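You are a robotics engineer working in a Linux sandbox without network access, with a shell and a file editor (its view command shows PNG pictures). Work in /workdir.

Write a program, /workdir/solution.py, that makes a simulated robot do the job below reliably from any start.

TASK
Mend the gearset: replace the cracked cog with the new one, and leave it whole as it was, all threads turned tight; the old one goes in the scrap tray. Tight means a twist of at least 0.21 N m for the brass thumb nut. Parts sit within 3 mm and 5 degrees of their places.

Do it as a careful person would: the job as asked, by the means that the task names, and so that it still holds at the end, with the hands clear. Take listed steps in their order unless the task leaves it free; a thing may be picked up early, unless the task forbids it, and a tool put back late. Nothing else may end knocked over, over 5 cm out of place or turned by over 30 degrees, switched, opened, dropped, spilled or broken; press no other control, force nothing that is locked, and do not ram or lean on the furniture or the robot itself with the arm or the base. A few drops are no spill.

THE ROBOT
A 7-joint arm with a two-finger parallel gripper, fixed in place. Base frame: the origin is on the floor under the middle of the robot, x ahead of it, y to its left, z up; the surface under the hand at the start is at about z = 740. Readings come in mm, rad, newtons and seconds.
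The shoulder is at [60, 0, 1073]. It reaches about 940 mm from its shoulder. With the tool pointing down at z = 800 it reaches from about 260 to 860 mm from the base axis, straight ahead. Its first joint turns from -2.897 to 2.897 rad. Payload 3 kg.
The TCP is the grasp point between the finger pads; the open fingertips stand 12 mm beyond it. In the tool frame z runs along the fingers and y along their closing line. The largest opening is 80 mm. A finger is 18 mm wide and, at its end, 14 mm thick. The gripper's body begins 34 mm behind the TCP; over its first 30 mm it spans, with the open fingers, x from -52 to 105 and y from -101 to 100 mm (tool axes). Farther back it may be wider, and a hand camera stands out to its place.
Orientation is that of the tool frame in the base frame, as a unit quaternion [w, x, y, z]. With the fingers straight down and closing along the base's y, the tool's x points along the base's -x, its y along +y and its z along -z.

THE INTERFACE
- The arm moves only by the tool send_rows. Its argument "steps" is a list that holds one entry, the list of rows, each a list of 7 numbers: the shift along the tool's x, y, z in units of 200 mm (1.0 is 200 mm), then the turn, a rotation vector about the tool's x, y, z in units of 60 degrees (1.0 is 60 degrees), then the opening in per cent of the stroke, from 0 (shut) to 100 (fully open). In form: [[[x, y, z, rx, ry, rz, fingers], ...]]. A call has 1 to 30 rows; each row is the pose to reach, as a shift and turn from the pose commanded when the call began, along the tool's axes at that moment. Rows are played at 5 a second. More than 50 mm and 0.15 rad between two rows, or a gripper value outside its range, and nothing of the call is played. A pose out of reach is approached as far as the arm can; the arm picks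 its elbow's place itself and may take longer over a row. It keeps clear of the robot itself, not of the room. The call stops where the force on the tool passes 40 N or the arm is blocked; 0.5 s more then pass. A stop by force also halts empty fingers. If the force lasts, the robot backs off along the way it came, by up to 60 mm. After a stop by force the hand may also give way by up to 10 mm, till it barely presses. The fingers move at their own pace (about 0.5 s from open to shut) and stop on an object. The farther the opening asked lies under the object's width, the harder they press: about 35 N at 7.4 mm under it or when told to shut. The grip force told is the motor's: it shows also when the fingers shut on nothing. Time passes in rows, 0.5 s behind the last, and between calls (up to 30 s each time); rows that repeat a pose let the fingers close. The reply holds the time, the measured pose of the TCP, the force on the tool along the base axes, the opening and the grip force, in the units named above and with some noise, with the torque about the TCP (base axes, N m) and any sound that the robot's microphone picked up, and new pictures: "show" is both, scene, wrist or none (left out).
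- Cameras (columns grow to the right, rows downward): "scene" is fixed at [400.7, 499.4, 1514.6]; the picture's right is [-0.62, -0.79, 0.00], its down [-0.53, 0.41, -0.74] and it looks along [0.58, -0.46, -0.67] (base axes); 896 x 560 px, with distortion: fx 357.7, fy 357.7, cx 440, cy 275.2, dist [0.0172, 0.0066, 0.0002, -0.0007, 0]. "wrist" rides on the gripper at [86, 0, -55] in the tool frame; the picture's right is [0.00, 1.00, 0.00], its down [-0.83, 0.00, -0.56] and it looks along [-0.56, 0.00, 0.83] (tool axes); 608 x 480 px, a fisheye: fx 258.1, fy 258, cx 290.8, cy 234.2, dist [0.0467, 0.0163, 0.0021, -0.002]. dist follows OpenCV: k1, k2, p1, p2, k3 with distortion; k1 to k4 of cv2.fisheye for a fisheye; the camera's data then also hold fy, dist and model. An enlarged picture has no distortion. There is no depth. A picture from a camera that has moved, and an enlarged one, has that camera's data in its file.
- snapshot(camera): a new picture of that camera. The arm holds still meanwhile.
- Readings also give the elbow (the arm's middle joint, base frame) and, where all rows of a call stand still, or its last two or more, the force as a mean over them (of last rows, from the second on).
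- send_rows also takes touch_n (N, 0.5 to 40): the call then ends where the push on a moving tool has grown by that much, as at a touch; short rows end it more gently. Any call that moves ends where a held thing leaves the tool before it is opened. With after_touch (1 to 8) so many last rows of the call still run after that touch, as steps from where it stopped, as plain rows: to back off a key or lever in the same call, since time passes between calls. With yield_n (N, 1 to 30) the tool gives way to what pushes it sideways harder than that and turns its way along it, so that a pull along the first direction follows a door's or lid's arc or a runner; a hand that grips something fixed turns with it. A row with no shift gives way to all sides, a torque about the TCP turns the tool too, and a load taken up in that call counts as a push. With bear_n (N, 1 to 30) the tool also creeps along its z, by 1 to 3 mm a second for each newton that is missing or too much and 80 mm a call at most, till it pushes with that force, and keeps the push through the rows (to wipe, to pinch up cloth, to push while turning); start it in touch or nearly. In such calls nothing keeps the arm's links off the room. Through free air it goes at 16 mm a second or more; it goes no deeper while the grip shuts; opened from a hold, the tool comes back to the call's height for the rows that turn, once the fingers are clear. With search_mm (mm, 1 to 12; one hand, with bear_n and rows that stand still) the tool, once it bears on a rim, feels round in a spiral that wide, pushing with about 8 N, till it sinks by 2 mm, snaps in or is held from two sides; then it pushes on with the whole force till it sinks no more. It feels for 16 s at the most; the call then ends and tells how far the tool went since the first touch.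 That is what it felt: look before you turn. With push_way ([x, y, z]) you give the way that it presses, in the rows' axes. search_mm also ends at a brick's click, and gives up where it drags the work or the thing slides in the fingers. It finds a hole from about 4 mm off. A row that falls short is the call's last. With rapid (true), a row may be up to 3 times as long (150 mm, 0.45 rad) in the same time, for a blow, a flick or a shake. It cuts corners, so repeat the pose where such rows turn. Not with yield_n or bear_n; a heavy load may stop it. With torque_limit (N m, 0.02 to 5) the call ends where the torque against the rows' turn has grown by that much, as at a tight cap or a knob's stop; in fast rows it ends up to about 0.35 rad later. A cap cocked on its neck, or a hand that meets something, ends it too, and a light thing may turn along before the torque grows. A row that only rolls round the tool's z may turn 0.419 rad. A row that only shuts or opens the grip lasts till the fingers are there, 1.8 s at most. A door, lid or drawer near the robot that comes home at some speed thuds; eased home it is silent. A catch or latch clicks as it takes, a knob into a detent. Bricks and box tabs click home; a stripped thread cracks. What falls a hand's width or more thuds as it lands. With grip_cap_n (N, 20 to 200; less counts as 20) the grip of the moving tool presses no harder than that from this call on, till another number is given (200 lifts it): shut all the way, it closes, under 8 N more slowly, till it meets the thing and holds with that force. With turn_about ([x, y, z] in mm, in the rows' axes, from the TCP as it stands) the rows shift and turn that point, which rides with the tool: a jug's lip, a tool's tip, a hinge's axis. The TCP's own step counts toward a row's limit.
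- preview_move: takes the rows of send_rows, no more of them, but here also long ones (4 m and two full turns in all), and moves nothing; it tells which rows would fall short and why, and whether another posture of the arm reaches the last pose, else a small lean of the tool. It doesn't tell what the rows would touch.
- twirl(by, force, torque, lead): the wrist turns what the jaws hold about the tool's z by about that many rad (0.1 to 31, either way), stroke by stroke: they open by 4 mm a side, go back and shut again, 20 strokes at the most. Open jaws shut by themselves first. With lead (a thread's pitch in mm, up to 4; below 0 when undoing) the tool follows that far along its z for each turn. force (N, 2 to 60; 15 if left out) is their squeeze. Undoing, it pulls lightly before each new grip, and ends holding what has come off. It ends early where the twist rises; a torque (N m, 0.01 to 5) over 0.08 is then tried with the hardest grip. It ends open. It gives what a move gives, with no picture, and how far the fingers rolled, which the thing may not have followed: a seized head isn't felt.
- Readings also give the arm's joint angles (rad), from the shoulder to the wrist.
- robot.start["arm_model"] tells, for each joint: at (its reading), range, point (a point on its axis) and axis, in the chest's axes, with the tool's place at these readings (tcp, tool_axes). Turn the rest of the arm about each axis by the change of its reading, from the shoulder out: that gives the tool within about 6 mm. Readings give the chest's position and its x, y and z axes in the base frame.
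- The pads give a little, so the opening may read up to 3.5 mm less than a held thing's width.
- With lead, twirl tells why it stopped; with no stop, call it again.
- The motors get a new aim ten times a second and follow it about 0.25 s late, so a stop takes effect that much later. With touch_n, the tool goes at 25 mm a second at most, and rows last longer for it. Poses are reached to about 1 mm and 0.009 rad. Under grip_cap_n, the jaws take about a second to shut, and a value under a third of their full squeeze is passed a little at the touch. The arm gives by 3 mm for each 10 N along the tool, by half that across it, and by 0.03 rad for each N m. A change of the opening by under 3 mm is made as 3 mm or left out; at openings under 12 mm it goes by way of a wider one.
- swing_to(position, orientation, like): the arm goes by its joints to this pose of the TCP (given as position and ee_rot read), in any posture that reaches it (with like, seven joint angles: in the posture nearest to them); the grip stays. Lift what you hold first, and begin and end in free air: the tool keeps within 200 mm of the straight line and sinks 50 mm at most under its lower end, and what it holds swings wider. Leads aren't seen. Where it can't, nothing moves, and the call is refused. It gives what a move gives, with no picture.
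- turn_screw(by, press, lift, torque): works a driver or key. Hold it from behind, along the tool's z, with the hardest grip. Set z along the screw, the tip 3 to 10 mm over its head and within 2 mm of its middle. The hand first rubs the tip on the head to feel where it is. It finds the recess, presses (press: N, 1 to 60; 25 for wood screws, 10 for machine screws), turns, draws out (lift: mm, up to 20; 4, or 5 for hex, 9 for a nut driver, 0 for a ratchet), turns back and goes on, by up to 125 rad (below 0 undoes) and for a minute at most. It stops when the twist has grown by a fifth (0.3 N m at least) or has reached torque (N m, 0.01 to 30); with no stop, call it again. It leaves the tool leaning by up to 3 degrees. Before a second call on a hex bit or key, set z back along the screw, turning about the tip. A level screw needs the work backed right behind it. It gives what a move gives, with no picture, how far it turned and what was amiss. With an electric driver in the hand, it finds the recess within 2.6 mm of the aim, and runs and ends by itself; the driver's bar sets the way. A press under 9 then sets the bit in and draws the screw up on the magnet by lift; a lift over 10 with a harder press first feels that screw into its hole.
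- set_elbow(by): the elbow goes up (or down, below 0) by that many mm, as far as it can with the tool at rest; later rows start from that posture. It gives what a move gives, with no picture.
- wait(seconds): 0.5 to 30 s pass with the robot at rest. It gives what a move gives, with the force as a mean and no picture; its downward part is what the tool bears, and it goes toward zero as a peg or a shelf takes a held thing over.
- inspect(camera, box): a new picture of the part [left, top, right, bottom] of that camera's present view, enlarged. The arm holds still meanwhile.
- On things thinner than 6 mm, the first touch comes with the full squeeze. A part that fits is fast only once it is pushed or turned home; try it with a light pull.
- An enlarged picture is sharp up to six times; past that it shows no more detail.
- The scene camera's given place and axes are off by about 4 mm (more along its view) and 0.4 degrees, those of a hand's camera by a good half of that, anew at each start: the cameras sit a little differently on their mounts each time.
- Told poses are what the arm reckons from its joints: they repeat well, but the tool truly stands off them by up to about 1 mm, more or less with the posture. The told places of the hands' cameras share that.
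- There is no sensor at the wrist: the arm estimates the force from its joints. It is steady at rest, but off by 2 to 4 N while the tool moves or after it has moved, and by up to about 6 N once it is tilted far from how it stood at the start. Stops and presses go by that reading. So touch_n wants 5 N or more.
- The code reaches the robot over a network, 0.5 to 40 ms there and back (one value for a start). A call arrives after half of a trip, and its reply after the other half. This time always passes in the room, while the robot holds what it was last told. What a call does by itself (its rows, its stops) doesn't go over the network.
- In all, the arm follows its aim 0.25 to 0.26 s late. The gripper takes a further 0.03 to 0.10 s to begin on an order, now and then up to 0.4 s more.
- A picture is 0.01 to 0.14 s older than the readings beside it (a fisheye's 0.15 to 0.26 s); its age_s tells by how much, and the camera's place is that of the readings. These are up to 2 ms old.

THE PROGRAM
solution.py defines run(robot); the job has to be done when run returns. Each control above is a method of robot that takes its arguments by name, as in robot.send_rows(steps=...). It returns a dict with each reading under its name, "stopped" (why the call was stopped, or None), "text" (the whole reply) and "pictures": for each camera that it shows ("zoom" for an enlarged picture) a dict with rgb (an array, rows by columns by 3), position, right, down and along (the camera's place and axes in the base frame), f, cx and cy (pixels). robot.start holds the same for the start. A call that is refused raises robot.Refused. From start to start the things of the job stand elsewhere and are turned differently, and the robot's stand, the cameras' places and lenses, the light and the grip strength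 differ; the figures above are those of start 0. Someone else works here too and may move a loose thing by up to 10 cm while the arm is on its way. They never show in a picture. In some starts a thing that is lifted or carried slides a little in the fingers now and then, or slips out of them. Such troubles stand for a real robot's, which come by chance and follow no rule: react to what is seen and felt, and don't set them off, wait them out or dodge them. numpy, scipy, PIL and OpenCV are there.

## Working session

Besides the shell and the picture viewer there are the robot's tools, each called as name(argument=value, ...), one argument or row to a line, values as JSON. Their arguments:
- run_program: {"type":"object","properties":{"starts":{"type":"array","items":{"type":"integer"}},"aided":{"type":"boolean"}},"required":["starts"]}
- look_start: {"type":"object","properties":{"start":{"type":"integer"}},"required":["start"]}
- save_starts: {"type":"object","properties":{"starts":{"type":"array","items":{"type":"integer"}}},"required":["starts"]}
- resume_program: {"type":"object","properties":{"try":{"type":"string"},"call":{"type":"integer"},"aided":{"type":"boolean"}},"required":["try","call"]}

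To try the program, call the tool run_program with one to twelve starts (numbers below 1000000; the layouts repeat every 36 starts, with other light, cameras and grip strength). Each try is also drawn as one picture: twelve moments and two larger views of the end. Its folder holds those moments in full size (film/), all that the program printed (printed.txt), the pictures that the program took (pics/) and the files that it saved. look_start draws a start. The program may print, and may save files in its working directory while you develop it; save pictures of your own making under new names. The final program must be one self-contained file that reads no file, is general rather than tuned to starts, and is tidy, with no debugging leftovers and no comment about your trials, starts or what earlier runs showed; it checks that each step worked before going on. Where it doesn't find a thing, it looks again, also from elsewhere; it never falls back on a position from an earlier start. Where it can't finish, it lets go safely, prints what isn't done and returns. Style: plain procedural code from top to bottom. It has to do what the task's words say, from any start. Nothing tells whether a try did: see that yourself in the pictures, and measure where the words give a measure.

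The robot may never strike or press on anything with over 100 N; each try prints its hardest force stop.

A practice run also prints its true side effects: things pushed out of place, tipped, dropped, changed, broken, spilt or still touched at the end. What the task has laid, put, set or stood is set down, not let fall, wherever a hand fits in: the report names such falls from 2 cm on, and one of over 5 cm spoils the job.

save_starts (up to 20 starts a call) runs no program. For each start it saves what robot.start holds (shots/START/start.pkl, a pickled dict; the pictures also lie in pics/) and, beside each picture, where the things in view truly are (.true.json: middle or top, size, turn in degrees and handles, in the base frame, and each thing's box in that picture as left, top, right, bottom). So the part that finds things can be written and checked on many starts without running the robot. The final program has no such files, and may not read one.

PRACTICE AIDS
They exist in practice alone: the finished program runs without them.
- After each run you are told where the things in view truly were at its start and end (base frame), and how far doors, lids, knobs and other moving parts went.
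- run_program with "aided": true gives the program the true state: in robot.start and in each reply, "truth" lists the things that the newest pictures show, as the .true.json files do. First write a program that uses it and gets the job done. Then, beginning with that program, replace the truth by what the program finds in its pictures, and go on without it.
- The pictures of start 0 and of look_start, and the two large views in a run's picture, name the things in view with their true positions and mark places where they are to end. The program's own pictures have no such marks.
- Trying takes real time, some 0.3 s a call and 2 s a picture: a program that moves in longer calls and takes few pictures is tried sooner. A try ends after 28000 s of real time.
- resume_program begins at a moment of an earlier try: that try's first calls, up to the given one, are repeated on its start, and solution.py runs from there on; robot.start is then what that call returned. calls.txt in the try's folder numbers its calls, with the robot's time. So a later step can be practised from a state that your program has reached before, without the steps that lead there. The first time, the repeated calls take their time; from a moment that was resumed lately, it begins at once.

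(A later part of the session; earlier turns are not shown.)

View /workdir/runs/045_start437/film.png

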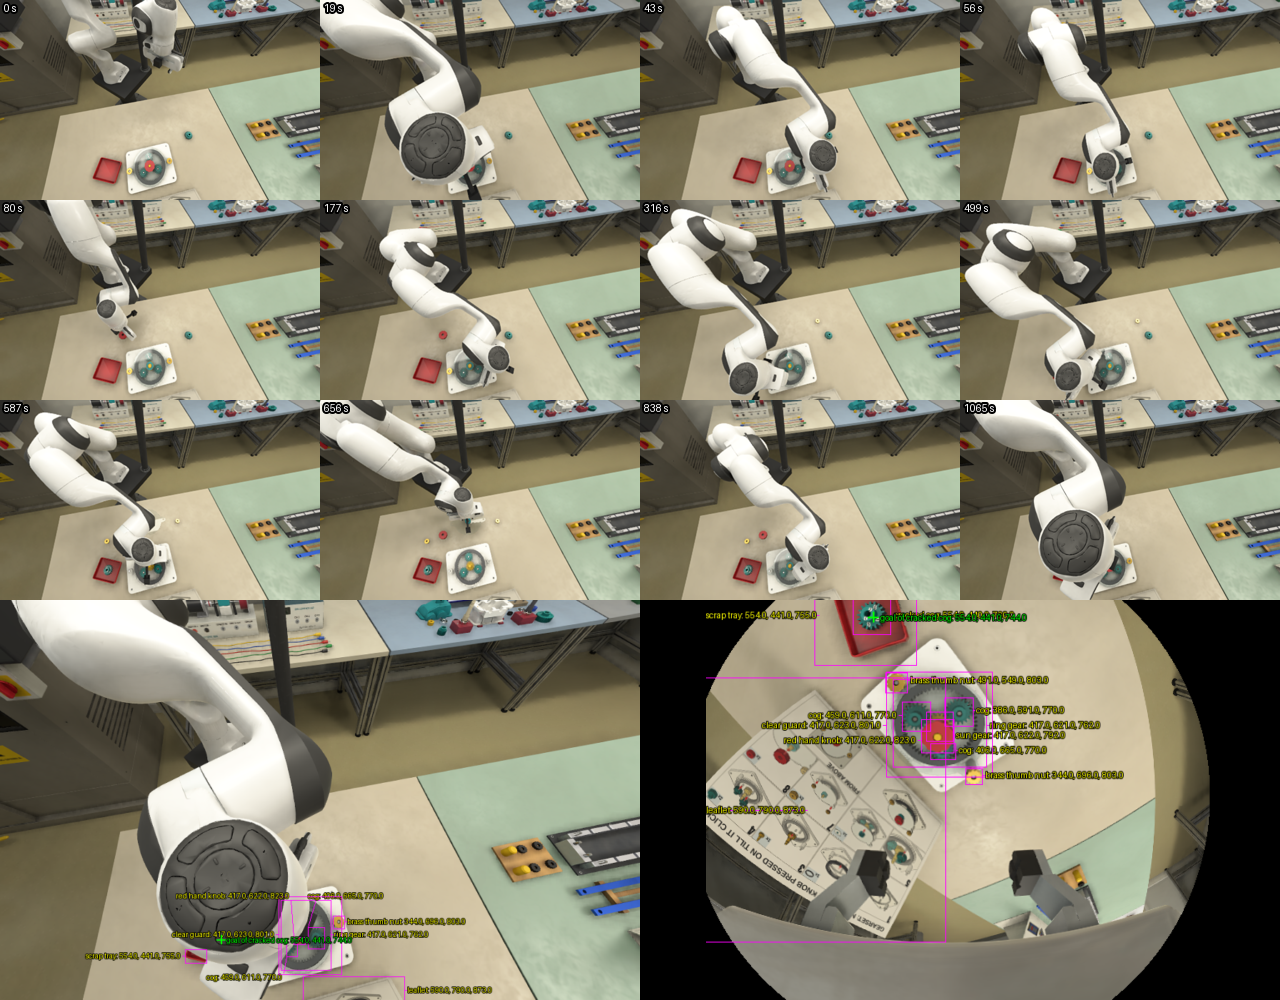

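```bash
cd /workdir && ls runs/045_start437 && for s in 431 437 443; do echo "== $s"; cat runs/045_start$s/printed.txt | tail -20; done; for d in runs/045_start*; do echo "$d: $(tail -1 $d/printed.txt)"; done
```

```text
calls.txt
film
film.png
pics
printed.txt
solution.py
== 431
Again: the nut left the fingers.
The gearset is mended and the cracked cog is in the scrap tray.
== 437
Again: the knob left the fingers.
Again: the guard left the fingers.
The gearset is mended and the cracked cog is in the scrap tray.
== 443
Again: the nut left the fingers.
The gearset is mended and the cracked cog is in the scrap tray.
runs/045_start410: The gearset is mended and the cracked cog is in the scrap tray.
runs/045_start413: The gearset is mended and the cracked cog is in the scrap tray.
runs/045_start416: The gearset is mended and the cracked cog is in the scrap tray.
runs/045_start419: The gearset is mended and the cracked cog is in the scrap tray.
runs/045_start422: The gearset is mended and the cracked cog is in the scrap tray.
runs/045_start425: The gearset is mended and the cracked cog is in the scrap tray.
runs/045_start428: The gearset is mended and the cracked cog is in the scrap tray.
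runs/045_start431: The gearset is mended and the cracked cog is in the scrap tray.
runs/045_start434: The gearset is mended and the cracked cog is in the scrap tray.
runs/045_start437: The gearset is mended and the cracked cog is in the scrap tray.
runs/045_start440: The gearset is mended and the cracked cog is in the scrap tray.
runs/045_start443: The gearset is mended and the cracked cog is in the scrap tray.
```

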